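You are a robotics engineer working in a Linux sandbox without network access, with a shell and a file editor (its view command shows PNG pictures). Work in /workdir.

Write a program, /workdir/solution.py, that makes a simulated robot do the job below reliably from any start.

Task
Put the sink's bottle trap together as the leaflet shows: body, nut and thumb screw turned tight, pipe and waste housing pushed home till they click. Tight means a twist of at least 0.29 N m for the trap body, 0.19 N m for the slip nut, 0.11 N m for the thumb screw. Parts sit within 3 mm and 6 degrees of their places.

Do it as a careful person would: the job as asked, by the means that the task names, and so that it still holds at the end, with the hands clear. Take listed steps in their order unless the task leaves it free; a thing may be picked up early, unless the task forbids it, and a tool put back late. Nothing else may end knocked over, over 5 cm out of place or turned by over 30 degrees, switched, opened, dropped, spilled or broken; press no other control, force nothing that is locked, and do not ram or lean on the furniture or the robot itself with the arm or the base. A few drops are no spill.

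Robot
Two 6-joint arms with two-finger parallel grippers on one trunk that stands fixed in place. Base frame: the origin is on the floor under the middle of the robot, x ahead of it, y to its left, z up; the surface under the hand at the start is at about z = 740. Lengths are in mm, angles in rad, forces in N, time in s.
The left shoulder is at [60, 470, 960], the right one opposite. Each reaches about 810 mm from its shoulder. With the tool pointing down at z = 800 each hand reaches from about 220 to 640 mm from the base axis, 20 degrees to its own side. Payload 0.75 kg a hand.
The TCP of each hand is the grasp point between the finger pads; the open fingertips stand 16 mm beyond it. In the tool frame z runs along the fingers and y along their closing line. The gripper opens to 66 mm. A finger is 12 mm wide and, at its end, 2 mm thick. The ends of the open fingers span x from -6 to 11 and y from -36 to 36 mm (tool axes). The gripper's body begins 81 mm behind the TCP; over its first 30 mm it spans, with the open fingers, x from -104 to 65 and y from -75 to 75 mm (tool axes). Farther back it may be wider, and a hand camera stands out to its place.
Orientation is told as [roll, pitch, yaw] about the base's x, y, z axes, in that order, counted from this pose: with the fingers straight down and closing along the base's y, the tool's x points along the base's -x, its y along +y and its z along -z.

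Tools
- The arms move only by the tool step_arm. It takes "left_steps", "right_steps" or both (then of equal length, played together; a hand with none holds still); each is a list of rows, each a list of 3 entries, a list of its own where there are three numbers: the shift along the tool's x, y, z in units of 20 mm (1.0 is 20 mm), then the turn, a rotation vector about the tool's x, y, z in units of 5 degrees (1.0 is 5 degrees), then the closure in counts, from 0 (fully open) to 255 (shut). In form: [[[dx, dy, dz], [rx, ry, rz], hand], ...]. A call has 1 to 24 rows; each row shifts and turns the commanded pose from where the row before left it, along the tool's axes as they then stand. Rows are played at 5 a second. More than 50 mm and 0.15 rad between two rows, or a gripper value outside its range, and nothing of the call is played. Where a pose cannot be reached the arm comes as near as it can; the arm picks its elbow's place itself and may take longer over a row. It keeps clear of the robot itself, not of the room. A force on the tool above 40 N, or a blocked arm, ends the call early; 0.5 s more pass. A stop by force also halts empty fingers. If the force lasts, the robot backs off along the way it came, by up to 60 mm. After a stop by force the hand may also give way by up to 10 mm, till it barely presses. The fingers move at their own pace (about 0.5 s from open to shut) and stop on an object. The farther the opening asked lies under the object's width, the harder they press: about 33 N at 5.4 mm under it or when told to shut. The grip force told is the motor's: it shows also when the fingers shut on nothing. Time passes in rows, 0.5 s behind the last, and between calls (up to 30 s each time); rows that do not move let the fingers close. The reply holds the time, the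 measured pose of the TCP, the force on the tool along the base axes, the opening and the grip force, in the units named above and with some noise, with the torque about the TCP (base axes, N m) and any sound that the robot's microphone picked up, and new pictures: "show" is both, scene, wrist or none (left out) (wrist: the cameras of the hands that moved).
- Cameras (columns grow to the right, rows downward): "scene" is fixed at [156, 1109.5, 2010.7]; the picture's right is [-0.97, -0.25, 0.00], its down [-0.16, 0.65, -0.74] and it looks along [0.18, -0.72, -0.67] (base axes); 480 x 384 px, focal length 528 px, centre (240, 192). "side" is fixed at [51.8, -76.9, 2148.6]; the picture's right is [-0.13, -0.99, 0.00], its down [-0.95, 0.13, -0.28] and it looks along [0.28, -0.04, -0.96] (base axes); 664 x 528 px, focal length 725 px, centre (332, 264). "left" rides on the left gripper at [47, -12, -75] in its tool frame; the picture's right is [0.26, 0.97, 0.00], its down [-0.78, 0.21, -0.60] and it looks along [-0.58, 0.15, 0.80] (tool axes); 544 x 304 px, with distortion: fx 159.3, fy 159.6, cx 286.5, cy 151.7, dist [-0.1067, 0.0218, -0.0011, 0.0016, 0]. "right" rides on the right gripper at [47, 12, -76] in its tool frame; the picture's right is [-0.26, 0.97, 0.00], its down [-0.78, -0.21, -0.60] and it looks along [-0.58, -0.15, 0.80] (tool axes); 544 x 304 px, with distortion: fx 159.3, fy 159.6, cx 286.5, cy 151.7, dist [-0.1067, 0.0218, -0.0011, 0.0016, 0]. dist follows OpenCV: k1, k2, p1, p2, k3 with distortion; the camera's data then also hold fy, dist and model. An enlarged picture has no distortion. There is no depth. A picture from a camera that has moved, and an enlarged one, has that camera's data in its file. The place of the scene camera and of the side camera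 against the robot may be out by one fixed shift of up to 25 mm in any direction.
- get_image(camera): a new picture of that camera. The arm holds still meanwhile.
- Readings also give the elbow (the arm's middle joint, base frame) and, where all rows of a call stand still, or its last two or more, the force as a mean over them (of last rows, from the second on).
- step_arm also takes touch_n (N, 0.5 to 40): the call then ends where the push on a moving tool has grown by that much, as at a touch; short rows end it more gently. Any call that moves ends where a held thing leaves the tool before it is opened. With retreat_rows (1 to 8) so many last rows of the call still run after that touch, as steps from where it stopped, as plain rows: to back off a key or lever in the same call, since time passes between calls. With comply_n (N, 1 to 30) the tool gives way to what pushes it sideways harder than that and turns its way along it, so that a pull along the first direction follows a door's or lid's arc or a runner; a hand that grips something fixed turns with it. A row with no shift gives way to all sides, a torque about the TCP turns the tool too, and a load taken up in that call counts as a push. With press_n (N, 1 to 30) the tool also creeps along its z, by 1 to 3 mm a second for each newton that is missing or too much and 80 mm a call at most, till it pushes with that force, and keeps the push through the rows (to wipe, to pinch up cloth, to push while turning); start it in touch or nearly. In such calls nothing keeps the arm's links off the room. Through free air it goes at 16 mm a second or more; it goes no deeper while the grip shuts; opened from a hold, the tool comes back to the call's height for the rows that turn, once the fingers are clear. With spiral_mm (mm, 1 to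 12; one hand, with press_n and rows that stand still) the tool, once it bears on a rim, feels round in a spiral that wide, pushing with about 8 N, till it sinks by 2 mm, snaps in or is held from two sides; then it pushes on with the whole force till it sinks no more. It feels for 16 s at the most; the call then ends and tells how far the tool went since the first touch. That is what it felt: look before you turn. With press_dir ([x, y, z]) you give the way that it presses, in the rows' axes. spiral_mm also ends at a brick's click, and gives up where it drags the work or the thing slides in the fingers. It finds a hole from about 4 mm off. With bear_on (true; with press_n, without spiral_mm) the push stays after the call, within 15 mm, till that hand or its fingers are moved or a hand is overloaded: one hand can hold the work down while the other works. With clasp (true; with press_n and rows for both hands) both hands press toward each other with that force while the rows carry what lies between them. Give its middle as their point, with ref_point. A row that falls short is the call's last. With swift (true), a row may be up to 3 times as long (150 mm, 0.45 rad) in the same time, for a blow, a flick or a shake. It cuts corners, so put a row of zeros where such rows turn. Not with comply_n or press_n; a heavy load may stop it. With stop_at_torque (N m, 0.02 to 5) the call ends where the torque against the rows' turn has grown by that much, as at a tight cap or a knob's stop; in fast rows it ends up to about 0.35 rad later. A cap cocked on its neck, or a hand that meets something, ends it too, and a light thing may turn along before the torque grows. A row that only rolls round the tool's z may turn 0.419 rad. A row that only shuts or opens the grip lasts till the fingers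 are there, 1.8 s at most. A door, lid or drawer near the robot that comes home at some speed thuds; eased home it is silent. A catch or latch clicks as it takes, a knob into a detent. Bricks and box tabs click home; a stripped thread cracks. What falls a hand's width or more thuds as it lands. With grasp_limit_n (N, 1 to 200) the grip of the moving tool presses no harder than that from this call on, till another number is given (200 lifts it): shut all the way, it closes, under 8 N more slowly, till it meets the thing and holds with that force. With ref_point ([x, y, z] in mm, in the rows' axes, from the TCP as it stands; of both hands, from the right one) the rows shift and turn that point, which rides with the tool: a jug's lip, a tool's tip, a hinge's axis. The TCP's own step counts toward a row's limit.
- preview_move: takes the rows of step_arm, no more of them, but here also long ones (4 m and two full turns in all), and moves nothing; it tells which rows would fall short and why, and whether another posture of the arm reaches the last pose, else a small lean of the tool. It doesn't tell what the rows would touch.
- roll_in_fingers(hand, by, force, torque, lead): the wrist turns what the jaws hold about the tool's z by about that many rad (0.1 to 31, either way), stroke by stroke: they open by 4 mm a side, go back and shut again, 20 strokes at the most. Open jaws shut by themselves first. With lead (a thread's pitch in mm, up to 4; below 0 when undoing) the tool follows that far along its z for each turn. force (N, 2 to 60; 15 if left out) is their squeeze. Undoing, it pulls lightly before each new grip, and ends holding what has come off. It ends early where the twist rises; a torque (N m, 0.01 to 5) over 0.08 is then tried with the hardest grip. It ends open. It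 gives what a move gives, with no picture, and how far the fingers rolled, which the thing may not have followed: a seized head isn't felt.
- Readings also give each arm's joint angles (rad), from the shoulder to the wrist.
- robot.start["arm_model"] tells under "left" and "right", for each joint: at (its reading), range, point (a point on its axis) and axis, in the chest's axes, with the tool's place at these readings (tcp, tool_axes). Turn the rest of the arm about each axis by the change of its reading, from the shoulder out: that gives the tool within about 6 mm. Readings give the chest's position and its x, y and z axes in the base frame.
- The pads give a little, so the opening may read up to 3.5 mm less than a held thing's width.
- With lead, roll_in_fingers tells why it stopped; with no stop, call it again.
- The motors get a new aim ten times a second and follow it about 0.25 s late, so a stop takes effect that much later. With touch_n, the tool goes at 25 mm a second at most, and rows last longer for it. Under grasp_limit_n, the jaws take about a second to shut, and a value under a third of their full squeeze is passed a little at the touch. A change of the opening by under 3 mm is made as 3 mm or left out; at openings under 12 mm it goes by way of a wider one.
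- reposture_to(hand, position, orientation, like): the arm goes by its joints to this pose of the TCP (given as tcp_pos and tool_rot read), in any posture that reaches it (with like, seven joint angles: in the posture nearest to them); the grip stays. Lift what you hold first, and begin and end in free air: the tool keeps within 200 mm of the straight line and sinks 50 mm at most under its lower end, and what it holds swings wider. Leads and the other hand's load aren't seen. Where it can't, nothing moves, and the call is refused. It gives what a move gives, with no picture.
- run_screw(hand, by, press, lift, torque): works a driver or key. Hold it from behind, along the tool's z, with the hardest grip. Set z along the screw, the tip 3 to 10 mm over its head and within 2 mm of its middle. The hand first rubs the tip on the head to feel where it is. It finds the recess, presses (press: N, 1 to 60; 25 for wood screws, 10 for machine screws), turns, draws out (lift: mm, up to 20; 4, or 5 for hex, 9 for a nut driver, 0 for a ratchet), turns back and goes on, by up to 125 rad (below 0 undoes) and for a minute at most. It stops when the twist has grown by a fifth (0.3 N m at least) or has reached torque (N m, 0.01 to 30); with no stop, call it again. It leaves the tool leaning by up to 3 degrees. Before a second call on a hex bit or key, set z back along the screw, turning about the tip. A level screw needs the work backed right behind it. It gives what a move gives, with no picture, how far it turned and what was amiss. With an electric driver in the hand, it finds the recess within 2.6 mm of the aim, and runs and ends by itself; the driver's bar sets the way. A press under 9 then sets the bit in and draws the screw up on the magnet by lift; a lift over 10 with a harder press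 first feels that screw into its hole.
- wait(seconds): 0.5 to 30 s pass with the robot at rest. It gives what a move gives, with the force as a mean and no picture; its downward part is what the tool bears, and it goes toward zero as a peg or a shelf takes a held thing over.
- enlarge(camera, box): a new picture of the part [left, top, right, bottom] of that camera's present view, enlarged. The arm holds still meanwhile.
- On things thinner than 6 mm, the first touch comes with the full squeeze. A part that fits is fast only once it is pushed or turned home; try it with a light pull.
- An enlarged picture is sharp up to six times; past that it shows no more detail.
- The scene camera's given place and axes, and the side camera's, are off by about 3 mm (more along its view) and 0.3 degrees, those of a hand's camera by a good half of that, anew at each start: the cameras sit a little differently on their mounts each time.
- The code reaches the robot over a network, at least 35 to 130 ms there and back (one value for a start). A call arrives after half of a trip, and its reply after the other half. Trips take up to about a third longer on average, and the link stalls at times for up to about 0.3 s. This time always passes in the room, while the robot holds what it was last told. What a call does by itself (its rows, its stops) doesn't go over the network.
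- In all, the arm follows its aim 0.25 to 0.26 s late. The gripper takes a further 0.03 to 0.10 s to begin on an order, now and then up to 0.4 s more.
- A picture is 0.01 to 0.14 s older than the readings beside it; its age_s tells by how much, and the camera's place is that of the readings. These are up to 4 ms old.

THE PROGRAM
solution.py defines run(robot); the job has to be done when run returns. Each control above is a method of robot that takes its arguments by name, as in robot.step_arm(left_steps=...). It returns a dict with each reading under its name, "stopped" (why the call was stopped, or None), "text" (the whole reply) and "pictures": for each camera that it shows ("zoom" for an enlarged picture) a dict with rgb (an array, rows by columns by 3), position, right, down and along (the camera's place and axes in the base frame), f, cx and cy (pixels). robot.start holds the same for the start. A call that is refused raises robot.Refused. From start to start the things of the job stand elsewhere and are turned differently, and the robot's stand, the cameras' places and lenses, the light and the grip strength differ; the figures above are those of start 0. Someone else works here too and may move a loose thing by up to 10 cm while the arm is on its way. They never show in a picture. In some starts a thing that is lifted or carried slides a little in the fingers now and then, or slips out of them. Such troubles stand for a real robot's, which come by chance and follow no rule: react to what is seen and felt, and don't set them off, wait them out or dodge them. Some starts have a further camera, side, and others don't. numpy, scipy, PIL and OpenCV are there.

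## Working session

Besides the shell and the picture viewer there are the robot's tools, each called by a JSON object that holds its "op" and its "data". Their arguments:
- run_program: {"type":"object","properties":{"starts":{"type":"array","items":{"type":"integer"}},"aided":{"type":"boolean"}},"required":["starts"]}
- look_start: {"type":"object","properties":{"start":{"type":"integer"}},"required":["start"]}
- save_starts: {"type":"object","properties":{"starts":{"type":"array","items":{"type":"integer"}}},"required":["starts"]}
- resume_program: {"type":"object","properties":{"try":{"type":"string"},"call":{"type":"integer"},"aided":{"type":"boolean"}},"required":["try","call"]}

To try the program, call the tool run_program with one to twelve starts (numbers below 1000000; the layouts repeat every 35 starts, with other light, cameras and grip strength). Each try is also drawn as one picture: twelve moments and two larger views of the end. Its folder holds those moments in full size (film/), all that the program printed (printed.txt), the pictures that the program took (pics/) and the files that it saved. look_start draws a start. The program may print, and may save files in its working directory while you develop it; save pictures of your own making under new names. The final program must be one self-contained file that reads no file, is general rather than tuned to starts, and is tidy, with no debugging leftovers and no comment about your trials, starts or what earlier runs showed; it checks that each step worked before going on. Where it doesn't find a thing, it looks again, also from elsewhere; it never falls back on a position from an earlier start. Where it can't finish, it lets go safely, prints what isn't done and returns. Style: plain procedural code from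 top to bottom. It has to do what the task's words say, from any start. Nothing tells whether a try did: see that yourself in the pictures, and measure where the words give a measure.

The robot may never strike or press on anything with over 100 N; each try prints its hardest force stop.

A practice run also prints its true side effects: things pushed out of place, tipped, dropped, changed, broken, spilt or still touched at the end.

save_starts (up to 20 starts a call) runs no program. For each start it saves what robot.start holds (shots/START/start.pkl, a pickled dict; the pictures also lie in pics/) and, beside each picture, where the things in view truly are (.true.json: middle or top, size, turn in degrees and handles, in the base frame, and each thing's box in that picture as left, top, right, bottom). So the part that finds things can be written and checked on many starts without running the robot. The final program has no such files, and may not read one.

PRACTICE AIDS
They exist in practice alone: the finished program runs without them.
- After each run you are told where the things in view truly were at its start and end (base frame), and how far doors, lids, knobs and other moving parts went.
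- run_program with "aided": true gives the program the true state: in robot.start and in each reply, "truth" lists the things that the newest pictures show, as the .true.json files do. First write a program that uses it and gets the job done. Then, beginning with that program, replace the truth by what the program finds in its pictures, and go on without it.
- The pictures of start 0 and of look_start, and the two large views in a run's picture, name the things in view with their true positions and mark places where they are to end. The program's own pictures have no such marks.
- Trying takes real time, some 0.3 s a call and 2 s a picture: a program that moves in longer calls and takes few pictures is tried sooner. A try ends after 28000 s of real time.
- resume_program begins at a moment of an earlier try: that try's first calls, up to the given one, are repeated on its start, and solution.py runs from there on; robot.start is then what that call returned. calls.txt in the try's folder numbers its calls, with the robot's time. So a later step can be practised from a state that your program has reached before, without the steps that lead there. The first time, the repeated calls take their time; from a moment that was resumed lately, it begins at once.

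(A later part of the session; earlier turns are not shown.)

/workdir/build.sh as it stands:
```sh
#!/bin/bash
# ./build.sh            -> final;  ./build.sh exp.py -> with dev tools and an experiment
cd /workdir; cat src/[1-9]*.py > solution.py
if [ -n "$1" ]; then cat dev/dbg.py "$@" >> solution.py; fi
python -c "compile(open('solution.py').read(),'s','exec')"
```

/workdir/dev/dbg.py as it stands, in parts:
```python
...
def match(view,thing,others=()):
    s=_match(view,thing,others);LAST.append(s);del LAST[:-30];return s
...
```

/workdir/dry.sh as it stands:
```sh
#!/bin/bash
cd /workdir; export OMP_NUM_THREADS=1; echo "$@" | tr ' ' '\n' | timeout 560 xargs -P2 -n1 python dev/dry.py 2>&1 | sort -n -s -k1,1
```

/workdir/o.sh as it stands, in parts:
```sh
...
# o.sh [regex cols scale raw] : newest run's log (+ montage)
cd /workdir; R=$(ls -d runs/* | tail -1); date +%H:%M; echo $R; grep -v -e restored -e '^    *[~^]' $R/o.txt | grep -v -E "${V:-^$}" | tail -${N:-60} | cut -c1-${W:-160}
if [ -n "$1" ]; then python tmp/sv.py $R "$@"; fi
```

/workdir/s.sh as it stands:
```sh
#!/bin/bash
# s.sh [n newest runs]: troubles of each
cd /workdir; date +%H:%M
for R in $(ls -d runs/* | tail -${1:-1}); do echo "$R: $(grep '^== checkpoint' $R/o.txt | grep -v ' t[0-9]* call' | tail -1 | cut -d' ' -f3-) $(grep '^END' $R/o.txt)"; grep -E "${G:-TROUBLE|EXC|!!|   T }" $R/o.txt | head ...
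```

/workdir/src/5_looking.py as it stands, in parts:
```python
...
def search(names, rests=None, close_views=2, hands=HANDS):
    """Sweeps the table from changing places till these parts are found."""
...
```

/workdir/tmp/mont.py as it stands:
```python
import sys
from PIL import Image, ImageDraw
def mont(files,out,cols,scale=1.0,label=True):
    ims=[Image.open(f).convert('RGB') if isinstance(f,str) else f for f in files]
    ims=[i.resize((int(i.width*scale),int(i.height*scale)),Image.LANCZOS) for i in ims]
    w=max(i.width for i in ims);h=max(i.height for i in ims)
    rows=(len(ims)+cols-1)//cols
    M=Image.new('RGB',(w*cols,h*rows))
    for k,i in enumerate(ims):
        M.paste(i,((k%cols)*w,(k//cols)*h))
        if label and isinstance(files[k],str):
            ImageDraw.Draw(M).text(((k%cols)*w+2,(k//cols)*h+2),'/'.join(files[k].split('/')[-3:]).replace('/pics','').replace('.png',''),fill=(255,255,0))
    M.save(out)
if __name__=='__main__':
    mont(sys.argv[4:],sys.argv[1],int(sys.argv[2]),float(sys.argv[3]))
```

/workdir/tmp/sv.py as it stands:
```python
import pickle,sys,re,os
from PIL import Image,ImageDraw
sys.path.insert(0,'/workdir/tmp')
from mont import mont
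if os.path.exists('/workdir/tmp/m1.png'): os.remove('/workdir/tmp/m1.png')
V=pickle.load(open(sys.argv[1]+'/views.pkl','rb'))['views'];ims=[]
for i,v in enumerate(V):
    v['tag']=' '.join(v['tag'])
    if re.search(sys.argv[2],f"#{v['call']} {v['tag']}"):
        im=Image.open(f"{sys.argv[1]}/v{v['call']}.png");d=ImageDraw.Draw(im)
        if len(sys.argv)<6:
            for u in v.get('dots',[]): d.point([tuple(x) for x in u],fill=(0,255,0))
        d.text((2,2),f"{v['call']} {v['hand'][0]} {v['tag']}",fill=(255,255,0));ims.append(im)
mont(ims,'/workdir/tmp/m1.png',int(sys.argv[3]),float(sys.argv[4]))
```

```bash
cd /workdir; cp -r src tmp/src_073; G="TROUBLE|EXC|!!" N=9 W=150 ./s.sh 6
```

```text
18:45
runs/073_start1: screw call 1753 t 2312.6 END done 10 t 2315.7 cpu 172
   !! 324 stopped in row 3 (left hand): the held thing left the tool
   !! 728 stopped in row 20 (right hand): the torque grew by the amount asked
   !! 800 stopped in row 2 (left hand): the held thing left the tool
   !! 1086 stopped in row 5 (right hand): the torque grew by the amount asked
   !! 1185 heard: snap
   !! 1285 heard: snap
   !! 1732 stopped in row 3 (right hand): the torque grew by the amount asked
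runs/073_start11: seal call 348 t 503.1 END done 2 t 1895.8 cpu 496
   !! 223 stopped in row 3 (left hand): the held thing left the tool
#612 TROUBLE the body does not go in screw_on>insert
#688 TROUBLE the body does not go in screw_on>insert
#791 TROUBLE cannot find the body recover>find_again>search
#868 TROUBLE cannot find the body recover>search
#947 TROUBLE cannot find the body recover>search
#1054 TROUBLE cannot find the body recover>search
runs/073_start17: screw call 2716 t 3407.2 END done 10 t 3410.7 cpu 241
   !! 196 stopped in row 3 (left hand): the held thing left the tool
#212 TROUBLE the seal is not where it was lay_in>put_on>fetch>pick>take>grasp>check
#552 TROUBLE the bowl is not where it was screw_on>insert>sight_both>check
#620 TROUBLE the bowl is not where it was screw_on>insert>sight_both>check
   !! 688 left hand out of reach: row 16 (row 16: the arm can't take that pose from this posture; short by 21.0 mm and 0.087 rad)
#688 TROUBLE the left arm was stopped: None screw_on>steady>travel>follow
   !! 775 left hand out of reach: row 17 (row 17: the arm can't take that pose from this posture; short by 35.0 mm and 0.087 rad)
#775 TROUBLE the left arm was stopped: None screw_on>steady>travel>follow
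#864 TROUBLE the bowl is not where it was screw_on>insert>sight_both>check
runs/073_start2: seal call 349 t 519.3 END done 2 t 1669.6 cpu 374
#534 TROUBLE the body does not go in screw_on>insert
#543 TROUBLE the bowl is not where it was screw_on>bring_over>sight_both>check
#657 TROUBLE cannot find the bowl recover>find_again>search
#740 TROUBLE cannot find the bowl recover>search
#823 TROUBLE cannot find the bowl recover>search
#906 TROUBLE cannot find the bowl recover>search
runs/073_start3: screw call 2378 t 2941.1 END done 10 t 2944.5 cpu 230
   !! 189 stopped in row 3 (left hand): the held thing left the tool
#565 TROUBLE the bowl is not where it was screw_on>insert>sight_both>check
   !! 683 stopped in row 24 (right hand): the torque grew by the amount asked
   !! 753 stops so far: 1, the hardest at 68 N stopped in row 1 (left hand): the force on the tool passed its limit at 68 N (the readings are from aft
#783 TROUBLE the washer is not where it was lay_in>put_on>fetch>prepare>move_part>put_down>check
   !! 786 stops so far: 1, the hardest at 68 N
#903 TROUBLE the washer is not where it was lay_in>put_on>fetch>prepare>move_part>put_down>check
   !! 906 stops so far: 1, the hardest at 68 N
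#1242 TROUBLE the nut does not go in screw_on>insert
runs/073_start5: seal call 395 t 585.9 
   !! 220 stopped in row 3 (left hand): the held thing left the tool
#494 TROUBLE the bowl is not where it was screw_on>bring_over>sight_both>check
#514 TROUBLE the bowl is not where it was screw_on>insert>sight_both>check
#600 TROUBLE the bowl is not where it was screw_on>insert>sight_both>check
#670 TROUBLE the bowl is not where it was screw_on>insert>sight_both>check
#745 TROUBLE the bowl is not where it was screw_on>insert>sight_both>check
#820 TROUBLE a part cannot be looked at closely recover>find_again>search>pick_out>identify>face
EXC y_out(name)
```

```bash
cd /workdir && for R in runs/073_*; do echo $R $(ls -tr --time-style=+%H:%M -l $R/v*.png | sed -n '1p;$p' | awk '{print $6}') pics $(ls $R/v*.png | wc -l); done; R=runs/073_start1; for c in survey bowl seal body washer nut pipe housing gasket strainer screw; do echo $(grep "checkpoint $c " $R/o.txt | cut -d' ' -f3-) $(stat -c %y $R/cp_$c.pkl | cut -c12-19); done; ps aux --sort=-%cpu | head -4 | cut -c1-150
```

```text
runs/073_start1 16:32 18:18 pics 185
runs/073_start11 16:31 17:24 pics 287
runs/073_start17 16:31 18:42 pics 280
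runs/073_start2 16:31 17:17 pics 267
runs/073_start3 16:31 18:39 pics 267
runs/073_start5 16:32 17:09 pics 155
survey call 94 t 233.3 16:37:59
bowl call 248 t 399.6 16:44:19
seal call 554 t 717.5 16:54:46
body call 775 t 1038.3 17:07:00
washer call 903 t 1179.9 17:11:14
nut call 1104 t 1481.9 17:28:45
pipe call 1201 t 1592.5 17:32:12
housing call 1299 t 1696.7 17:35:31
gasket call 1367 t 1768.3 17:37:41
strainer call 1453 t 1853.2 17:41:13
screw call 1753 t 2312.6 18:18:32
USER       PID %CPU %MEM    VSZ   RSS TTY      STAT START   TIME COMMAND
agent    10606  2.7  0.0   5780  3056 ?        S    18:46   0:00 bash /dev/fd/3
root        51  2.5  0.0      0     0 ?        S    05:20  20:37 [kswapd0]
```

```bash
cd /workdir; cat > l.sh <<'E'
#!/bin/bash
# l.sh run from to : log lines between calls
cd /workdir; awk -v a=$2 -v b=$3 '{ if (match($0,/^#[0-9]+/)) c=substr($0,2,RLENGTH-1)+0; else if (match($0,/!! [0-9]+/)) c=substr($0,RSTART+3,RLENGTH-3)+0; if (c>=a && c<=b) print }' runs/$1/o.txt | grep -v -E "${V:-^$}" | sed -e 's/  */ /g; s/\[ /[/g; s/ \]/]/g; s/ sight//; s/ steps//' | cut -c1-${W:-150}
E
cat > m.sh <<'E'
#!/bin/bash
cd /workdir; awk -v a=$2 -v b=$3 -v s=${4:-1} '$1>=a && $1<=b && (n++%s==0)' runs/$1/moves.txt | sed 's/  */ /g' | cut -c1-${W:-110}
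E
chmod +x l.sh m.sh; ./l.sh 073_start11 430 612
```

```text
#438 r steer 15 ok rad -2.1 tan -0.3 z 0.3 F [-5.9, -4.6, 2.7] reach 532
#439 r ok s0.75 h0.95 x1 s0.75 h0.95 x0 body at [284.5 1.9 780.2] tilt 91.0
#454 r steer 15 ok rad 0.3 tan 0.6 z -0.8 F [-0.2, -0.2, 2.8] reach 532
#465 back_off rad [-1.4 -1.7 -1.7 -0.3 -0.7 -2. -2.3 1.2 -0.6] tan 0.8
#466 r ok s0.72 h0.66 x1 s0.72 h0.66 x1 body at [280.7 1.2 845.1] tilt 92.4 in hand [-63.5 0.8 42.7] axis [50.2 -0.7 -27.6]
 width 44.5 30.8
#466 PUT body at [459. -163. 752.] lean 0.0
#472 r ok s0.68 h0.66 x0 s0.67 h0.66 x0 body at [459.7 -163.1 790.6] tilt 0.3 in hand [-63.4 0.6 42.8] axis [50.2 -0.5 -27.6]
#492 r steer 20 ok rad -0.4 tan 0.0 z -0.7 F [-4.7, -10.3, 3.2] reach 503
#502 back_off rad [-1.4 -3. -2.6 -1.7 -1.4 -1.8 -0.3 -0. 1.] tan 0.6
#503 r ok s0.78 h1.00 x0 s0.78 h1.00 x0 body at [458.9 -162.6 752.7] tilt 0.5
#503 PICK body right w 46.2 wall 0 tilt 1 slant 0.00 cost 0.14
#507 r ok s0.78 h1.00 x3 s0.78 h1.00 x0 body at [458.6 -163. 752.7] tilt 0.3
#515 r steer 8 ok rad 0.8 tan -0.5 z -0.9 F [1.5, 1.4, 3.3] reach 503
#516 r ok s0.77 h1.00 x0 s0.78 h1.00 x0 body at [458.6 -163.1 752.7] tilt 0.3
#523 r steer 7 ok rad 0.6 tan -0.5 z 0.2 F [1.0, -0.3, 2.8] reach 503
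#533 r ok s0.77 h0.88 x0 s0.77 h0.88 x0 body at [458.7 -160.4 816.1] tilt 0.1 in hand [0.7 0.8 80.1] axis [-0.2 -0.2 -57.3]
 width 44.5 30.7
#539 r ok s0.76 h0.88 x0 s0.76 h0.88 x0 body at [328.6 -111.9 824.9] tilt 0.2 in hand [0.7 1. 80.] axis [-0.2 -0.2 -57.3]
#539 r ok s0.74 h0.38 x11 s0.74 h0.38 x11 bowl at [329.4 -114.8 751.8] tilt 0.4
#546 r steer 7 HIT rad 0.7 tan -0.3 z 9.0 F [-0.4, -1.2, 7.3] reach 446
#547 r ok s0.78 h0.88 x1 s0.78 h0.88 x0 body at [330. -113.2 794.2] tilt 0.3 in hand [0.6 1. 79.9] axis [-0.1 -0.3 -57.3]
#547 r ok new s0.76 h0.20 x7 s0.74 h0.34 x9 bowl at [330.2 -112.9 749.6] tilt 0.1
#555 r steer 1 HIT rad 2.3 tan -0.3 z 11.6 F [-1.0, -2.8, 9.6] reach 449
#556 r ok s0.78 h0.88 x6 s0.78 h0.88 x0 body at [332.9 -110.2 794.3] tilt 0.6 in hand [0.4 1.1 79.9] axis [0.1 -0.3 -57.3]
#556 r FAIL s0.69 h0.13 x3 s0.00 h0.01 x0 bowl at [330.3 -112.9 749.9] tilt 0.1
#557 r ok new s0.72 h0.18 x11 s0.74 h0.26 x10 bowl at [332.7 -110.7 747.9] tilt 1.8
#564 r steer 1 HIT rad 1.2 tan -0.3 z 13.6 F [5.7, 5.9, 8.3] reach 451
#565 r ok s0.78 h0.86 x8 s0.78 h0.86 x0 body at [332.3 -108.2 794.6] tilt 1.9 in hand [0.1 1.2 79.9] axis [0.4 -0.4 -57.3]
#565 r ok new s0.70 h0.31 x9 s0.75 h0.29 x2 bowl at [332. -108.6 746.9] tilt 1.4
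#572 r steer 1 HIT rad 2.1 tan -0.6 z 14.6 F [-4.7, -8.0, 9.9] reach 453
#573 r ok s0.78 h0.86 x27 s0.79 h0.86 x0 body at [333.3 -105.6 794.9] tilt 1.2 in hand [-0.3 1.3 79.8] axis [0.7 -0.4 -57.3]
#573 r ok s0.72 h0.23 x6 s0.73 h0.19 x3 bowl at [331.6 -108.4 746.2] tilt 1.3
#584 r steer 1 HIT rad 0.5 tan -0.4 z 15.2 F [4.9, 4.5, 7.3] reach 452
#585 r ok new s0.78 h0.85 x34 s0.78 h0.85 x0 body at [328. -107.8 794.9] tilt 0.5 in hand [-3.1 2. 79.5] axis [3. -1. -57.2]
#585 r ok new s0.65 h0.39 x54 s0.75 h0.36 x1 bowl at [328.5 -107.4 745.4] tilt 1.5
#595 r steer 4 HIT rad 3.2 tan 2.1 z 16.2 F [2.7, 2.5, 9.1] reach 450
#596 r ok s0.78 h0.85 x6 s0.77 h0.85 x0 body at [324.9 -102.6 794.9] tilt 0.7 in hand [-3.9 2.1 79.4] axis [3.6 -1.1 -57.2]
#596 r ok new s0.45 h0.42 x10 s0.72 h0.32 x2 bowl at [324.7 -102.9 744.7] tilt 1.8
#605 r steer 1 HIT rad 1.0 tan -0.3 z 16.9 F [4.7, 3.5, 9.9] reach 451
#612 back_off rad [-1.1 -1.3 -3.5 -1.9 -0.5 0.8 1.7] tan 5.3
#612 TROUBLE the body does not go in screw_on>insert
 T body [310.0, -108.0, 897.0] yaw -145.0 tilt 1 z [857.0, 937.0] bowl [319.0, -101.0, 837.0] yaw -50.0 tilt 1 z [815.0, 859.0]
== checkpoint t614 call 615 t 778.8
```

```bash
cd /workdir && ./l.sh 073_start5 486 514 | cut -c1-120; grep -A1 "^#534 TROUBLE\|^#543 TROUBLE" runs/073_start2/o.txt | cut -c1-170; grep -A12 ^EXC runs/073_start5/o.txt | tail -5 | cut -c1-100; python tmp/sv.py runs/073_start5 '#(49[0-4]|51[2-4]) ' 3 0.8
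```

```text
#486 back_off rad [0.1 2.4 1.2 1.2 1.1 0.2 -0.2 1.2] tan 0.3
#487 r ok s0.74 h0.80 x2 s0.74 h0.80 x2 body at [316.5 12.2 817.3] tilt 0.3 in hand [-2.7 -0.8 77.9] axis [0.8 0.2 -57.3
 width 43.7 28.2
#492 r ok new s0.76 h0.81 x63 s0.76 h0.81 x1 body at [318.4 -90.1 826.7] tilt 2.6 in hand [0.8 -0.6 79.3] axis [-1.8 -0.
#492 r FAIL s0.80 h0.13 x0 s0.81 h0.13 x0 bowl at [315.4 -88.8 752.] tilt 0.0
#493 r FAIL s0.74 h0.13 x1 s0.75 h0.14 x1 bowl at [315.4 -88.8 752.] tilt 0.0
#494 r FAIL s0.76 h0.12 x0 s0.76 h0.18 x1 bowl at [315.4 -88.8 752.] tilt 0.0
#494 TROUBLE the bowl is not where it was screw_on>bring_over>sight_both>check
 T body [315.0, -83.0, 865.0] yaw 132.0 tilt 2 z [824.0, 906.0] bowl [322.0, -90.0, 773.0] yaw 31.0 tilt 0 z [752.0, 795
== checkpoint t496 call 497 t 708.0
#499 l ok s0.76 h0.90 x1 s0.76 h0.90 x0 bowl at [314.6 -86.9 751.9] tilt 0.3
#499 PICK body right w 46.2 wall 0 tilt 1 slant 0.01 cost 0.32
 width 43.7 28.5
#504 r ok s0.76 h0.82 x0 s0.76 h0.82 x0 body at [315.3 -88.8 829.8] tilt 0.3 in hand [0.8 -0.7 79.3] axis [-1.7 -0.1 -57
#504 r ok s0.74 h0.34 x12 s0.66 h0.39 x10 bowl at [314.7 -88.6 750.8] tilt 0.5
#511 r steer 7 HIT rad 1.4 tan -0.7 z 10.3 F [1.7, 1.3, 11.7] reach 459
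#512 r ok s0.77 h0.81 x1 s0.77 h0.81 x0 body at [317.4 -88.9 794.5] tilt 0.3 in hand [0.6 -0.7 79.1] axis [-1.6 -0.1 -57
#512 r FAIL s0.71 h0.11 x0 s0.00 h0.02 x0 bowl at [314.7 -88.6 750.8] tilt 0.5
#513 r FAIL s0.74 h0.15 x10 s0.00 h0.02 x0 bowl at [314.7 -88.6 750.8] tilt 0.5
#514 r FAIL s0.72 h0.10 x1 s0.77 h0.10 x0 bowl at [314.7 -88.6 750.8] tilt 0.5
#514 TROUBLE the bowl is not where it was screw_on>insert>sight_both>check
 T body [317.0, -80.0, 833.0] yaw 120.0 tilt 0 z [794.0, 873.0] bowl [322.0, -90.0, 773.0] yaw 30.0 tilt 0 z [752.0, 795
== checkpoint t516 call 517 t 730.8
#534 TROUBLE the body does not go in screw_on>insert
   T bowl [317.0, -122.0, 838.0] yaw -29.0 tilt 2 z [815.0, 861.0] body [307.0, -124.0, 898.0] yaw -177.0 tilt 2 z [857.0, 939.0]
--
#543 TROUBLE the bowl is not where it was screw_on>bring_over>sight_both>check
   T bowl [317.0, -120.0, 800.0] yaw -33.0 tilt 1 z [778.0, 823.0] body [306.0, -120.0, 860.0] yaw -180.0 tilt 1 z [820.0, 900.0]
  File "solution.py", line 2269, in recover
    state.trouble=(getattr(trouble,'name',None),str(trouble));cp(f't{CALLS[0]}');state.trouble=None;
                                                                                                    
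  File "solution.py", line 2090, in recover
    if name in SEATS and norm(foot_on(name, "bowl")[:2]) < 25:
```

View /workdir/tmp/m1.png

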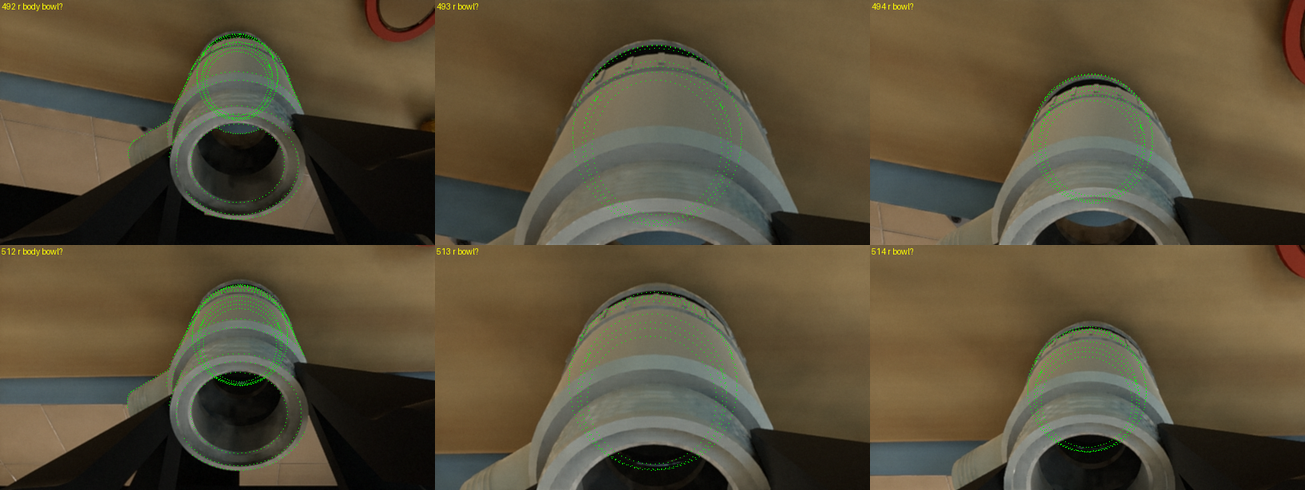

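```bash
cd /workdir && for s in 1 3 17; do echo "== $s"; grep -E "stroke|STEADY|SEAT" runs/073_start$s/o.txt | sed -e 's/  */ /g; s/\[ /[/g; s/ \]/]/g; s/-*[0-9]\.[0-9][0-9]://g; s/stroke False//; s/ bowl.*//; s/seat //; s/ w [0-9.]*$//; s/0\.\([0-9][0-9]\)/.\1/g' | tr '\n' '|' | sed 's/|#[0-9]*  *drag/;/g; s/SEAT //g'; echo; done
```

```text
== 1
#446 seal [-0.9 -1. 41.2] tilt 1.0|#484 seal [-0.4 -0.9 38.6] tilt 0.5|#517 seal [0.9 -0.1 33.9] tilt 0.6|#553 seal [0.8 -0. 29.2] tilt 0.6|#694 STEADY h 13.5 lift 50; .08 .14 .11 .18 .13; .11 .15 .11 .17 .13|#730 stroke True drag .08 .22 -.35 .21 .58|#774 body [0.1 -0.1 32.8] tilt 0.1|#902 washer [0.3 0.3 108.6] tilt 0.2|#1021 STEADY h 72 lift 0; .16 .12 .13 .25 .19; .02 .19 .12 .18 .17|#1087 stroke True drag .05 .22 .18 .39 -.05 .35|#1103 nut [-0. 0. 98.6] tilt 2.0|#1165 pipe [-0.2 0.2 74.1] tilt 0.3|#1200 pipe [-0. 0. 72.8] tilt 0.3|#1267 housing [-0.1 -0.4 145.1] tilt 0.2|#1298 housing [0.2 -0.3 144.] tilt 0.2|#1366 gasket [0.5 0.4 180.8] tilt 1.2|#1452 strainer [0.1 -0.4 174.] tilt 0.5|#1628 STEADY h 149 lift 0; .06 .13 .10 .16 .05; .09 .15 .06 .16 .11; .08 .16 .06 .14 .15; .09 .12 .09 .12 .15; .09 .13 .10 .12 .14; .09 .16 .09 .31 .21|#1733 stroke True drag .07 -.20 .33|#1752 screw [0.5 -0.2 161.9] tilt 0.8|
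== 3
#329 seal [0.5 -0.6 38.8] tilt 6.0|#367 seal [-0.3 -0.7 29.6] tilt 0.9|#645 STEADY h 13.5 lift 50; 0.1 .19 .09 .20 .12; 0.1 .21 .16 .17 .19|#685 stroke True drag .05 .13 -.64 .02 .71|#727 body [-0.3 0.1 33.] tilt 0.3|#978 washer [-1.3 -0.1 110.2] tilt 4.0|#1007 washer [2.4 1.8 110.5] tilt 5.3|#1037 washer [-0.4 0.2 108.6] tilt 0.1|#1164 STEADY h 72 lift 0|#1275 STEADY h 72 lift 0; .14 .16 .10 .21 .21; .03 .20 .08 .22 .26|#1341 stroke True drag .08 .23 -.31 .15 .47|#1358 nut [0. 0.2 98.6] tilt 1.5|#1509 pipe [0.3 0.3 74.] tilt 0.2|#1542 pipe [0. 0.1 73.1] tilt 0.2|#1611 housing [0. 0.7 145.3] tilt 0.2|#1647 housing [0.2 0.5 144.1] tilt 0.2|#1759 gasket [-1.2 0.4 181.2] tilt 2.4|#1797 gasket [-0.1 0.3 180.6] tilt 1.8|#1885 strainer [0.3 0.8 174.3] tilt 0.2|#2258 STEADY h 149 lift 0; .04 .11 .08 .12 .05; .07 .17 .10 .11 .13; .08 .10 .09 .14 .13; .06 .13 .12 .13 .14; .07 .12 .12 .13 .11; .07 .13 .13 .21 .43|#2360 stroke True drag .05 -.38 .25|#2377 screw [0.6 0.2 163.1] tilt 0.5|
== 17
#297 seal [-0.4 -1.5 40.5] tilt 2.4|#338 seal [-0.5 -0.7 29.3] tilt 0.2|#1032 STEADY h 13.5 lift 50|#1050 stroke True drag .08 .18 .16 .38 -.40 .16 .65|#1084 body [0.2 -1.3 33.7] tilt 0.1|#1212 washer [-0.2 -0.8 109.8] tilt 3.8|#1242 washer [6.4 -0.3 110.8] tilt 11.6|#1274 washer [6.7 -0.9 110.9] tilt 13.0|#1311 washer [11. -1.4 111.1] tilt 0.3|#1342 washer [6.8 -1. 110.9] tilt 9.4|#1378 washer [11.6 -1.3 110.9] tilt 0.4|#1410 washer [6.1 -2.1 111.] tilt 8.5|#1439 washer [11.2 -3.5 111.] tilt 0.4|#1475 washer [5.4 -2.2 110.6] tilt 11.4|#1504 washer [9.3 -4. 111.7] tilt 14.8|#1658 washer [0.9 -0.8 109.8] tilt 3.8|#1687 washer [-0.1 0.8 108.4] tilt 0.4|#1806 STEADY h 72 lift 0; .08 .13 .07 .15 .13; .08 .17 .13 .14 .22|#1872 stroke True drag .08 .16 .12 -.27 .34 .47|#1890 nut [0.1 -0.1 98.6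] tilt 0.3|#1955 pipe [-0.1 0.3 73.8] tilt 0.3|#2004 pipe [0.3 0.4 73.9] tilt 0.3|#2034 pipe [-0.1 -0.2 73.9] tilt 0.4|#2070 pipe [0. 0.2 72.7] tilt 0.2|#2129 housing [0.4 0. 145.1] tilt 0.4|#2163 housing [0.1 0. 143.8] tilt 0.3|#2381 gasket [0.1 -1.4 181.1] tilt 2.0|#2412 gasket [0.1 -1.2 181.] tilt 2.0|#2468 strainer [0.6 -0.1 175.1] tilt 2.8|#2503 strainer [0.3 0.3 175.2] tilt 2.2|#2609 STEADY h 149 lift 0; .08 .14 .06 .16 .16; .08 .11 .08 .10 .14; .11 .11 .08 .15 .16; .09 .11 .06 .17 .15; .06 .11 .15 .08 .08|#2698 stroke True drag .08 .14 .09 -.22 .25 .43|#2715 screw [-0.1 0.5 162.9] tilt 1.0|
```

```bash
cd /workdir && V="ok s|ok new" ./l.sh 073_start3 683 786; ./m.sh 073_start3 694 753 6
```

```text
 !! 683 stopped in row 24 (right hand): the torque grew by the amount asked
#685 stroke True drag 0.05 -1.18:0.13 0.39:-0.64 0.39:0.02 0.40:0.71 w 43.9
#712 r steer 11 HIT rad 0.8 tan -0.3 z 9.0 F [1.5, -0.2, 6.2] reach 469
#727 SEAT body seat [-0.3 0.1 33.] tilt 0.3 bowl [336. -87.9 752.6]
== checkpoint body call 728 t 982.0
#728 PICK washer left w 41 wall 0 tilt 0 slant 0.00 cost 0.78
#743 l steer 9 ok rad 0.3 tan -0.5 z -0.0 F [0.8, -0.8, 2.4] reach 453
#750 l steer 6 ok rad 0.3 tan -0.6 z 0.5 F [0.8, -1.3, 2.0] reach 453
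 !! 753 stops so far: 1, the hardest at 68 N stopped in row 1 (left hand): the force on the tool passed its limit at 68 N (the readings are from after
#760 back_off rad [-1.8 -4.3 -2. -1.3 -1.2 -0.1 -0.4 -0.2] tan 3.6
 width 29.0 0.0
#760 PUT washer at [320. 9. 752.] lean 0.0
#772 l steer 9 ok rad -1.2 tan -0.4 z -0.5 F [-0.8, 2.1, 2.2] reach 530
#781 back_off rad [-1.2 -2.5 -2.1 -1.9 -2.5 -2. 0.6 1.] tan 0.8
#782 l FAIL s0.23 h1.00 x0 s0.24 h1.00 x0 washer at [320. 8.7 752.] tilt 0.0
#783 l FAIL s0.22 h1.00 x2 s0.24 h1.00 x1 washer at [320. 8.7 752.] tilt 0.0
#783 TROUBLE the washer is not where it was lay_in>put_on>fetch>prepare>move_part>put_down>check
 T bowl [335.0, -94.0, 773.0] yaw 145.0 tilt 0 z [752.0, 795.0] washer [384.0, 134.0, 763.0] yaw -20.0 tilt 23 z [751.0, 775.0]
 !! 786 stops so far: 1, the hardest at 68 N
== checkpoint t785 call 786 t 1047.8
694 r 1 r457.5 t532.0 z926.4 F -2 1 -0.2 Mz -0.11 w 64.0 0.0 q6 1.17 lag 8 3 -2 -2 4 -18 
700 l 6 r523.3 t-590.7 z858.4 F 6 0 -6.0 Mz 0.04 w 66.0 0.1 q6 -0.25 lag -3 10 -9 -11 8 14 
706 r 1 r455.0 t527.6 z895.8 F 1 -0 2.8 Mz 0.1 w 45.2 29.8 q6 -1.22 lag 2 -9 -6 1 5 -33 
712 r 1 r455.4 t528.6 z870.8 F 1 -1 6.2 Mz 0.07 w 45.2 30.1 q6 -1.20 lag -7 -9 -9 1 9 -32 
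718 r 1 r457.3 t529.0 z877.8 F 4 -0 -2.8 Mz 0.04 w 64.4 0.1 q6 -1.19 lag -4 15 8 -2 -6 -22 
724 r 13 r467.3 t509.0 z933.7 F -0 0 2.3 Mz 0.11 w 64.4 0.1 q6 -0.14 lag 7 -5 -8 -2 8 -31 
732 l 3 r451.5 t-421.5 z825.5 F -5 1 0.9 Mz 0.15 w 58.7 0.1 q6 0.60 lag 8 -17 15 7 -14 -19 
739 l 1 r455.8 t-424.5 z808.8 F 2 1 2.5 Mz -0.01 w 58.7 0.0 q6 0.62 lag 11 -17 1 2 -6 -2 
746 l 1 r455.5 t-424.4 z794.0 F 2 -0 2.5 Mz 0.05 w 58.7 0.1 q6 0.62 lag 8 -16 0 2 -5 -6 
752 l 3 r453.3 t-424.5 z780.5 F 3 -0 6.8 Mz 0.49 w 33.7 32.6 q6 0.62 lag 6 -15 6 1 -11 -12 grasp_limit_n=200 
```

```bash
cd /workdir && grep press runs/073_start1/o.txt | cut -c1-210| sed 's/-*[0-9]\.[0-9]\///g'; echo; V="steer|back_off" ./l.sh 073_start17 196 216 | cut -c1-110; echo; V="steer|back_off|  T " ./l.sh 073_start17 1950 2000 | cut -c1-110; echo; grep -E "block" runs/073_start3/o.txt | cut -c1-100 | head -12
```

```text
#472 press False 6:-1.4 11:-2.1 16:-2.4 15:-3.2 18:-3.7 20:-3.8 22:-3.8 21:-3.9 22:-3.9 22:-3.8 25:-3.8 3:-3.4
#506 press False 5:-2.2 12:-2.6 14:-2.9 19:-3.0 20:-3.2 20:-3.3 24:-3.3 -1:-7.3
#542 press False 5:-2.3 10:-2.6 15:-3.1 15:-5.2 16:-5.5 18:-6.1 18:-6.7 22:-7.1 22:-7.1 24:-7.1 1:-6.7
#1186 press True 6:-0.7 14:-0.9 18:-1.0 21:-1.4 26:-2.2 4:-1.8
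#1286 press True 7:-0.4 14:-1.6 3:-1.5

 !! 196 stopped in row 3 (left hand): the held thing left the tool
#204 l ok new s0.77 h0.95 x45 s0.79 h0.91 x5 seal at [326.7 24.7 760.9] tilt 13.2
#204 PICK seal right w 3.5 wall 26.75 tilt 9 slant 0.10 cost 0.61
#211 r FAIL s0.16 h0.77 x0 s0.30 h0.52 x5 seal at [326.7 24.7 760.9] tilt 13.2
#212 r FAIL s0.18 h0.71 x1 s0.47 h0.53 x17 seal at [326.7 24.7 760.9] tilt 13.2
#212 TROUBLE the seal is not where it was lay_in>put_on>fetch>pick>take>grasp>check
 T bowl [330.0, -118.0, 773.0] yaw 111.0 tilt 0 z [752.0, 795.0] seal [287.0, 53.0, 753.0] yaw -127.0 tilt 0 z
== checkpoint t214 call 215 t 367.9

#1953 r ok s0.75 h0.80 x1 s0.75 h0.80 x0 bowl at [356.6 -86.4 752.5] tilt 0.1
#1953 r ok s0.77 h0.69 x0 s0.77 h0.69 x0 pipe at [356.2 -86.2 825.8] tilt 0.4
#1955 r ok s0.77 h0.95 x1 bowl at [356.4 -86.5 752.5] tilt 0.1
#1955 r ok s0.77 h0.69 x1 s0.77 h0.69 x0 pipe at [356.2 -86.2 826.4] tilt 0.3
#1955 SEAT pipe seat [-0.1 0.3 73.8] tilt 0.3 bowl [356.4 -86.5 752.5]
#1960 r ok s0.78 h0.75 x2 s0.77 h0.75 x0 bowl at [356.4 -86.3 752.3] tilt 0.1
 !! 1971 stopped in row 3 (right hand): the held thing left the tool
#1971 press False 
#1981 r ok s0.78 h0.78 x1 s0.78 h0.78 x0 bowl at [356.5 -86.5 752.5] tilt 0.1
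#1981 r FAIL s0.60 h0.72 x2 s0.60 h0.72 x2 pipe at [356.4 -86.3 825.3] tilt 0.0
#1981 TROUBLE the pipe is not where it was push_home>seat_of
== checkpoint t1983 call 1984 t 2469.7
#1986 r ok s0.79 h0.76 x1 s0.79 h0.76 x19 pipe at [356.6 -85.8 826.2] tilt 0.3
#1988 r ok s0.79 h0.77 x1 s0.79 h0.77 x0 bowl at [356.3 -86.2 752.5] tilt 0.1
#1988 r FAIL s0.60 h0.71 x2 s0.60 h0.71 x2 pipe at [356.5 -86.5 825.3] tilt 0.0
#1988 TROUBLE the pipe is not where it was push_home>seat_of
== checkpoint t1990 call 1991 t 2476.3
#1993 r ok s0.78 h0.75 x1 s0.79 h0.75 x19 pipe at [356.5 -86. 826.] tilt 0.4
#1995 r ok s0.79 h0.78 x1 s0.79 h0.78 x1 bowl at [356.5 -86.2 752.6] tilt 0.0
#1995 r FAIL s0.59 h0.71 x2 s0.59 h0.71 x2 pipe at [356.3 -86.2 825.3] tilt 0.0
#1995 TROUBLE the pipe is not where it was push_home>seat_of
== checkpoint t1997 call 1998 t 2482.8
#2000 r ok s0.78 h0.76 x1 s0.78 h0.76 x20 pipe at [357. -85.8 826.2] tilt 0.2

#1934 r sight ok s0.83 h0.31 x0 s0.83 h0.31 x0 block at [ 450.3 -373.7  752.1] tilt 0.0
#1941 r sight ok s0.79 h0.25 x1 s0.80 h0.25 x0 block at [ 450.3 -373.9  752. ] tilt 0.0
#1955 r sight FAIL s0.00 h0.16 x0 s0.00 h0.16 x0 block at [ 450.3 -373.9  752. ] tilt 0.0
#1956 r sight FAIL s0.00 h0.16 x0 s0.00 h0.16 x0 block at [ 450.3 -373.9  752. ] tilt 0.0
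#1957 r sight FAIL s0.00 h0.16 x0 s0.00 h0.16 x0 block at [ 450.3 -373.9  752. ] tilt 0.0
#1957 TROUBLE the block is not where it was screw_on>fetch>insert>sight_both>check
   T bowl [339.0, -87.0, 773.0] yaw 140.0 tilt 0 z [752.0, 795.0] block ? screw [446.0, -382.0, 773.
#1970 r sight ok s0.86 h1.00 x6 s0.86 h1.00 x2 block at [ 450.  -374.   751.7] tilt 0.0
#1974 r sight ok s0.83 h0.29 x0 s0.83 h0.29 x0 block at [ 450.1 -374.   751.7] tilt 0.0
#1981 r sight ok s0.83 h0.25 x0 s0.84 h0.25 x0 block at [ 450.1 -374.   751.6] tilt 0.0
#1998 r sight FAIL s0.00 h0.15 x0 s0.00 h0.15 x0 block at [ 450.1 -374.   751.6] tilt 0.0
#1999 r sight FAIL s0.00 h0.15 x0 s0.00 h0.15 x0 block at [ 450.1 -374.   751.6] tilt 0.0
```

```bash
cd /workdir && V="block|  T " ./l.sh 073_start3 1885 1957 | cut -c1-130; grep -A1 "^#1957 TROUBLE" runs/073_start3/o.txt | tail -1 | cut -c75-; ./m.sh 073_start3 1951 1954;  V="block|  T " ./l.sh 073_start3 2050 2150 | cut -c1-130 | grep -E "HIT|PICK|PUT"; echo; V="  T " ./l.sh 073_start3 1164 1200 | cut -c1-130; cat runs/073*/o.txt | grep " sight " | python -c "
import sys,re,collections
C=collections.Counter()
for l in sys.stdin: C[round(max(map(float,re.findall(r' s(\d\.\d\d) ',l)))*20)/20]+=1
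print(sorted(C.items()))"; grep -A12 "PICK seal\|PICK gasket" runs/073_start[13]/o.txt | grep width | cut -d- -f2 | tr '\n' ' '
```

```text
#1885 r ok s0.72 h0.83 x1 bowl at [340.6 -81.2 752.1] tilt 0.1
#1885 r ok s0.84 h0.80 x1 s0.84 h0.79 x0 strainer at [339.8 -81.5 926.4] tilt 0.2
#1885 SEAT strainer seat [0.3 0.8 174.3] tilt 0.2 bowl [340.6 -81.2 752.1]
== checkpoint strainer call 1886 t 2307.2
#1886 PICK screw right w 24 wall 0 tilt 35 slant 0.00 cost 0.92
#1890 r FAIL s0.33 h1.00 x4 s0.38 h1.00 x5 screw at [575.8 -329.1 763.3] tilt 89.6
#1891 r ok new s0.31 h1.00 x1 s0.81 h1.00 x11 screw at [579.3 -347.3 764.] tilt 89.8
 !! 1892 stops so far: 1, the hardest at 68 N
#1901 r steer 10 ok rad 0.0 tan -0.9 z 0.0 F [-6.0, 0.7, 2.4] reach 534
#1902 r ok s0.76 h1.00 x0 s0.76 h1.00 x0 screw at [579.3 -347.3 764.1] tilt 90.0
#1919 r steer 17 ok rad -0.9 tan 0.6 z 0.5 F [-10.3, 0.6, 2.6] reach 534
#1928 back_off rad [-2. -1.1 -1.6 -0.3 0.6 1.8 -0.6] tan 1.7
#1929 r ok s0.72 h0.68 x6 s0.72 h0.68 x6 screw at [577.4 -349.5 827.5] tilt 90.5 in hand [-23.2 2.7 26.8] axis [47. -2.2 -32.7]
 width 22.1 29.7
#1934 r ok s0.75 h0.66 x0 s0.77 h0.66 x0 screw at [449.9 -369.9 802.2] tilt 0.3 in hand [-23.1 2.7 26.6] axis [47. -2.1 -32.7]
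#1940 r steer 6 HIT rad 0.1 tan 0.4 z 13.8 F [-10.0, -0.2, 10.9] reach 402
#1941 r ok s0.76 h0.68 x0 s0.77 h0.67 x0 screw at [449.9 -373.1 768.8] tilt 0.9 in hand [-23.1 2.7 26.5] axis [47. -2. -32.7]
#1954 r steer 7 ok rad 2.4 tan -0.4 z 0.4 F [-8.8, 0.2, 4.5] reach 401
#1955 r ok s0.78 h0.68 x0 s0.80 h0.67 x0 screw at [451.6 -373.4 755.4] tilt 2.9 in hand [-23. 2.7 26.4] axis [47.1 -2. -32.6]
screw [446.0, -382.0, 773.0] yaw -4.0 tilt 3 z [754.0, 792.0]
1951 r 1 r406.4 t119.1 z793.5 F -7 3 3.4 Mz -0.04 w 22.1 29.2 q6 0.56 lag 7 -1 9 18 -3 -8 ['stops so far: 1, t
1952 r 1 r406.4 t118.9 z790.7 F -7 3 2.6 Mz -0.04 w 22.1 29.6 q6 0.55 lag 6 1 9 18 -4 -9 ['stops so far: 1, th
1953 r 1 r406.5 t119.0 z789.3 F -9 2 3.1 Mz -0.02 w 22.1 29.3 q6 0.55 lag 6 0 8 18 -2 -7 ['stops so far: 1, th
1954 r 1 r406.9 t118.7 z788.1 F -9 2 4.5 Mz -0.07 w 22.1 29.2 q6 0.55 lag 5 -1 7 17 -2 -7 ['stops so far: 1, t
#2076 PUT screw at [499. -240. 764.] lean 90.0
#2100 PICK screw right w 24 wall 0 tilt 35 slant -0.00 cost 0.84

#1164 STEADY h 72 lift 0 w 54.1
#1165 r ok s0.81 h0.86 x0 s0.81 h0.86 x0 nut at [337.6 -88.1 898.9] tilt 0.1 in hand [0.3 1. 17.1] axis [0.2 -0.7 -57.3]
#1165 r ok s0.81 h0.46 x1 s0.81 h0.46 x0 bowl at [335.8 -89.8 751.8] tilt 0.4
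#1172 r steer 7 HIT rad 1.1 tan -0.6 z 12.1 F [2.6, 4.2, 12.2] reach 470
#1173 r ok s0.81 h0.77 x0 s0.81 h0.77 x0 nut at [338.6 -87.3 863.1] tilt 0.6 in hand [0.3 1. 17.1] axis [0.2 -0.6 -57.3]
#1173 r ok s0.77 h0.42 x2 s0.78 h0.42 x0 bowl at [336. -89.9 751.4] tilt 0.3
#1182 r steer 2 HIT rad 0.3 tan 0.0 z 12.4 F [3.5, 3.1, 9.8] reach 470
#1183 r ok s0.82 h0.80 x3 s0.82 h0.80 x0 nut at [338.6 -88.7 863.1] tilt 1.9 in hand [0.2 0.9 17.1] axis [0.6 -0.7 -57.3]
#1183 r ok s0.78 h0.42 x3 s0.78 h0.42 x0 bowl at [336.1 -90.1 751.3] tilt 0.3
#1192 r steer 1 HIT rad 0.0 tan 0.1 z 12.6 F [6.0, 3.7, 8.2] reach 470
#1193 r ok s0.81 h0.88 x3 s0.81 h0.87 x0 nut at [337.7 -88.5 863.3] tilt 2.4 in hand [0.2 0.9 17.1] axis [1. -0.7 -57.3]
#1193 r ok s0.77 h0.42 x2 s0.77 h0.42 x0 bowl at [336.1 -90.2 751.3] tilt 0.3
#1198 r steer 1 HIT rad 2.0 tan 0.6 z 13.0 F [-1.7, -3.7, 6.1] reach 470
#1199 r ok s0.83 h0.86 x2 s0.83 h0.87 x0 nut at [333.8 -83.5 863.4] tilt 2.4 in hand [0.1 0.9 17.] axis [1.3 -0.7 -57.3]
#1199 r ok s0.76 h0.45 x2 s0.76 h0.46 x0 bowl at [336.2 -90.3 751.4] tilt 0.3
[(0.0, 10), (0.2, 2), (0.25, 9), (0.3, 10), (0.35, 9), (0.4, 10), (0.45, 6), (0.5, 1), (0.55, 16), (0.6, 10), (0.65, 19), (0.7, 87), (0.75, 300), (0.8, 533), (0.85, 141)]
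   width 6.0 32.9    width 2.8 32.7    width 3.2 33.3    width 6.0 33.2    width 2.3 31.6    width 3.3 31.8    width 5.9 32.4 
```

```bash
cd /workdir && cat > tmp/st.py <<'E'
import re,glob,sys,numpy as np
R={}
for f in glob.glob(f'/workdir/runs/{sys.argv[1]}*/o.txt'):
    tilt=0
    for l in open(f):
        m=re.search(r'PICK (\w+) .* tilt (\d+)',l)
        if m: tilt=int(m[2])
        m=re.search(r'(\w) steer (\d+) steps (\w+) rad (\S+) tan (\S+) z (\S+)',l)
        if m and int(m[2])>4: R.setdefault((m[1],m[3],tilt>20),[]).append([float(m[i]) for i in(2,4,5,6)])
for k,v in sorted(R.items()): v=np.array(v);print(k,len(v),'mean',v.mean(0).round(2),'sd',v.std(0).round(2),'p90',np.percentile(np.hypot(v[:,1],v[:,2]),[50,90]).round(1))
E
python tmp/st.py 073; ./m.sh 073_start3 1164 1172 | sed "s/\['stop.*//; s/Mz.*lag/lag/"; ./m.sh 073_start3 1891 1919 | sed "s/\['stop.*//; s/F.*lag/lag/"
```

```text
('l', 'HIT', False) 7 mean [13.71 -0.16 -0.11  1.47] sd [5.06 0.82 0.56 0.68] p90 [0.9 1.4]
('l', 'ok', False) 39 mean [ 9.23 -0.17 -0.05 -0.18] sd [3.5  0.65 0.54 0.49] p90 [0.8 1.2]
('l', 'ok', True) 6 mean [10.33 -0.13 -0.18  0.03] sd [3.14 0.99 0.5  0.4 ] p90 [1.  1.5]
('r', 'HIT', False) 58 mean [ 9.98  1.44 -0.24  5.67] sd [3.42 1.68 0.52 4.29] p90 [1.3 3.5]
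('r', 'HIT', True) 8 mean [10.12  0.48 -0.21  3.  ] sd [2.8  0.83 0.36 4.11] p90 [0.6 1.8]
('r', 'ok', False) 160 mean [ 9.49  0.25 -0.05 -0.13] sd [3.45 1.19 0.51 0.58] p90 [0.7 1.4]
('r', 'ok', True) 43 mean [11.49 -0.08  0.09 -0.16] sd [3.79 0.77 0.47 0.52] p90 [0.7 1.2]
1164 l 3 r618.0 t-609.4 z824.1 F -2 1 2.6 lag 7 -7 10 7 5 3 grasp_limit_n=200 ['
1166 r 5 r470.9 t519.2 z916.2 F 3 0 1.9 lag 11 -4 -8 -2 3 -19 
1167 r 1 r471.0 t519.0 z910.6 F 1 -0 3.4 lag 11 -9 -7 -2 3 -20 
1168 r 1 r470.5 t519.0 z902.9 F -1 0 2.5 lag 10 -11 -5 -1 4 -21 
1169 r 1 r471.1 t518.8 z895.8 F 2 -0 3.5 lag 10 -12 -6 -1 4 -22 
1170 r 1 r471.3 t519.0 z887.4 F 1 0 3.2 lag 9 -10 -8 -1 6 -19 
1171 r 1 r471.4 t519.0 z880.5 F -1 0 2.2 lag 9 -8 -11 0 8 -20 
1172 r 1 r471.5 t518.7 z880.3 F 5 0 12.2 lag 8 -15 -14 -1 14 -19 
1892 r 5 r535.6 t91.8 z813.3 lag 1 -1 0 18 -4 -4 
1893 r 1 r535.0 t92.0 z812.3 lag 4 -1 4 19 -7 -5 
1894 r 1 r534.3 t91.7 z811.8 lag 6 -1 7 19 -8 -6 
1895 r 1 r533.6 t90.6 z810.9 lag 6 -1 9 20 -10 -6 
1896 r 1 r533.9 t90.0 z808.0 lag 6 -5 8 19 -7 -5 
1897 r 1 r534.1 t89.5 z803.2 lag 5 -4 8 18 -8 -5 
1898 r 1 r534.0 t89.8 z800.5 lag 5 -4 8 17 -7 -3 
1899 r 1 r534.6 t89.4 z799.7 lag 4 -7 9 18 -9 -5 
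1900 r 1 r534.0 t89.2 z796.9 lag 4 -6 9 17 -10 -5 
1901 r 1 r533.5 t89.3 z795.6 lag 2 -4 9 16 -9 -6 
1903 r 5 r526.6 t90.9 z786.6 lag 2 5 23 17 -13 -14 
1904 r 1 r529.8 t90.3 z788.3 lag 1 -6 21 17 -9 -13 
1905 r 1 r530.9 t90.1 z782.8 lag 0 -7 26 17 -10 -14 
1906 r 1 r532.4 t89.6 z779.9 lag 0 -7 23 15 -9 -13 
1907 r 1 r533.4 t89.3 z780.0 lag -2 -5 20 16 -9 -14 
1908 r 1 r533.5 t89.3 z780.0 lag -4 -5 19 16 -9 -15 
1909 r 1 r533.9 t89.2 z779.8 lag -5 -5 19 15 -11 -16 
1910 r 1 r534.3 t90.9 z779.7 lag -4 -5 19 16 -11 -15 
1911 r 1 r534.3 t90.9 z779.7 lag -2 -5 19 16 -12 -13 
1912 r 1 r534.5 t91.0 z779.7 lag -1 -4 18 16 -12 -12 
1913 r 1 r534.5 t91.0 z779.7 lag 1 -4 17 17 -13 -11 
1914 r 1 r534.4 t91.1 z779.7 lag 3 -4 18 18 -13 -9 
1915 r 1 r534.4 t91.1 z779.6 lag 5 -4 18 19 -14 -8 
1916 r 1 r534.2 t91.1 z779.6 lag 7 -4 18 19 -14 -6 
1917 r 1 r533.5 t91.6 z777.9 lag 8 -5 18 19 -11 -3 
1918 r 1 r533.3 t91.0 z775.7 lag 9 -4 18 19 -10 -5 
1919 r 1 r533.0 t91.0 z774.0 lag 10 -6 20 20 -10 -4 
```

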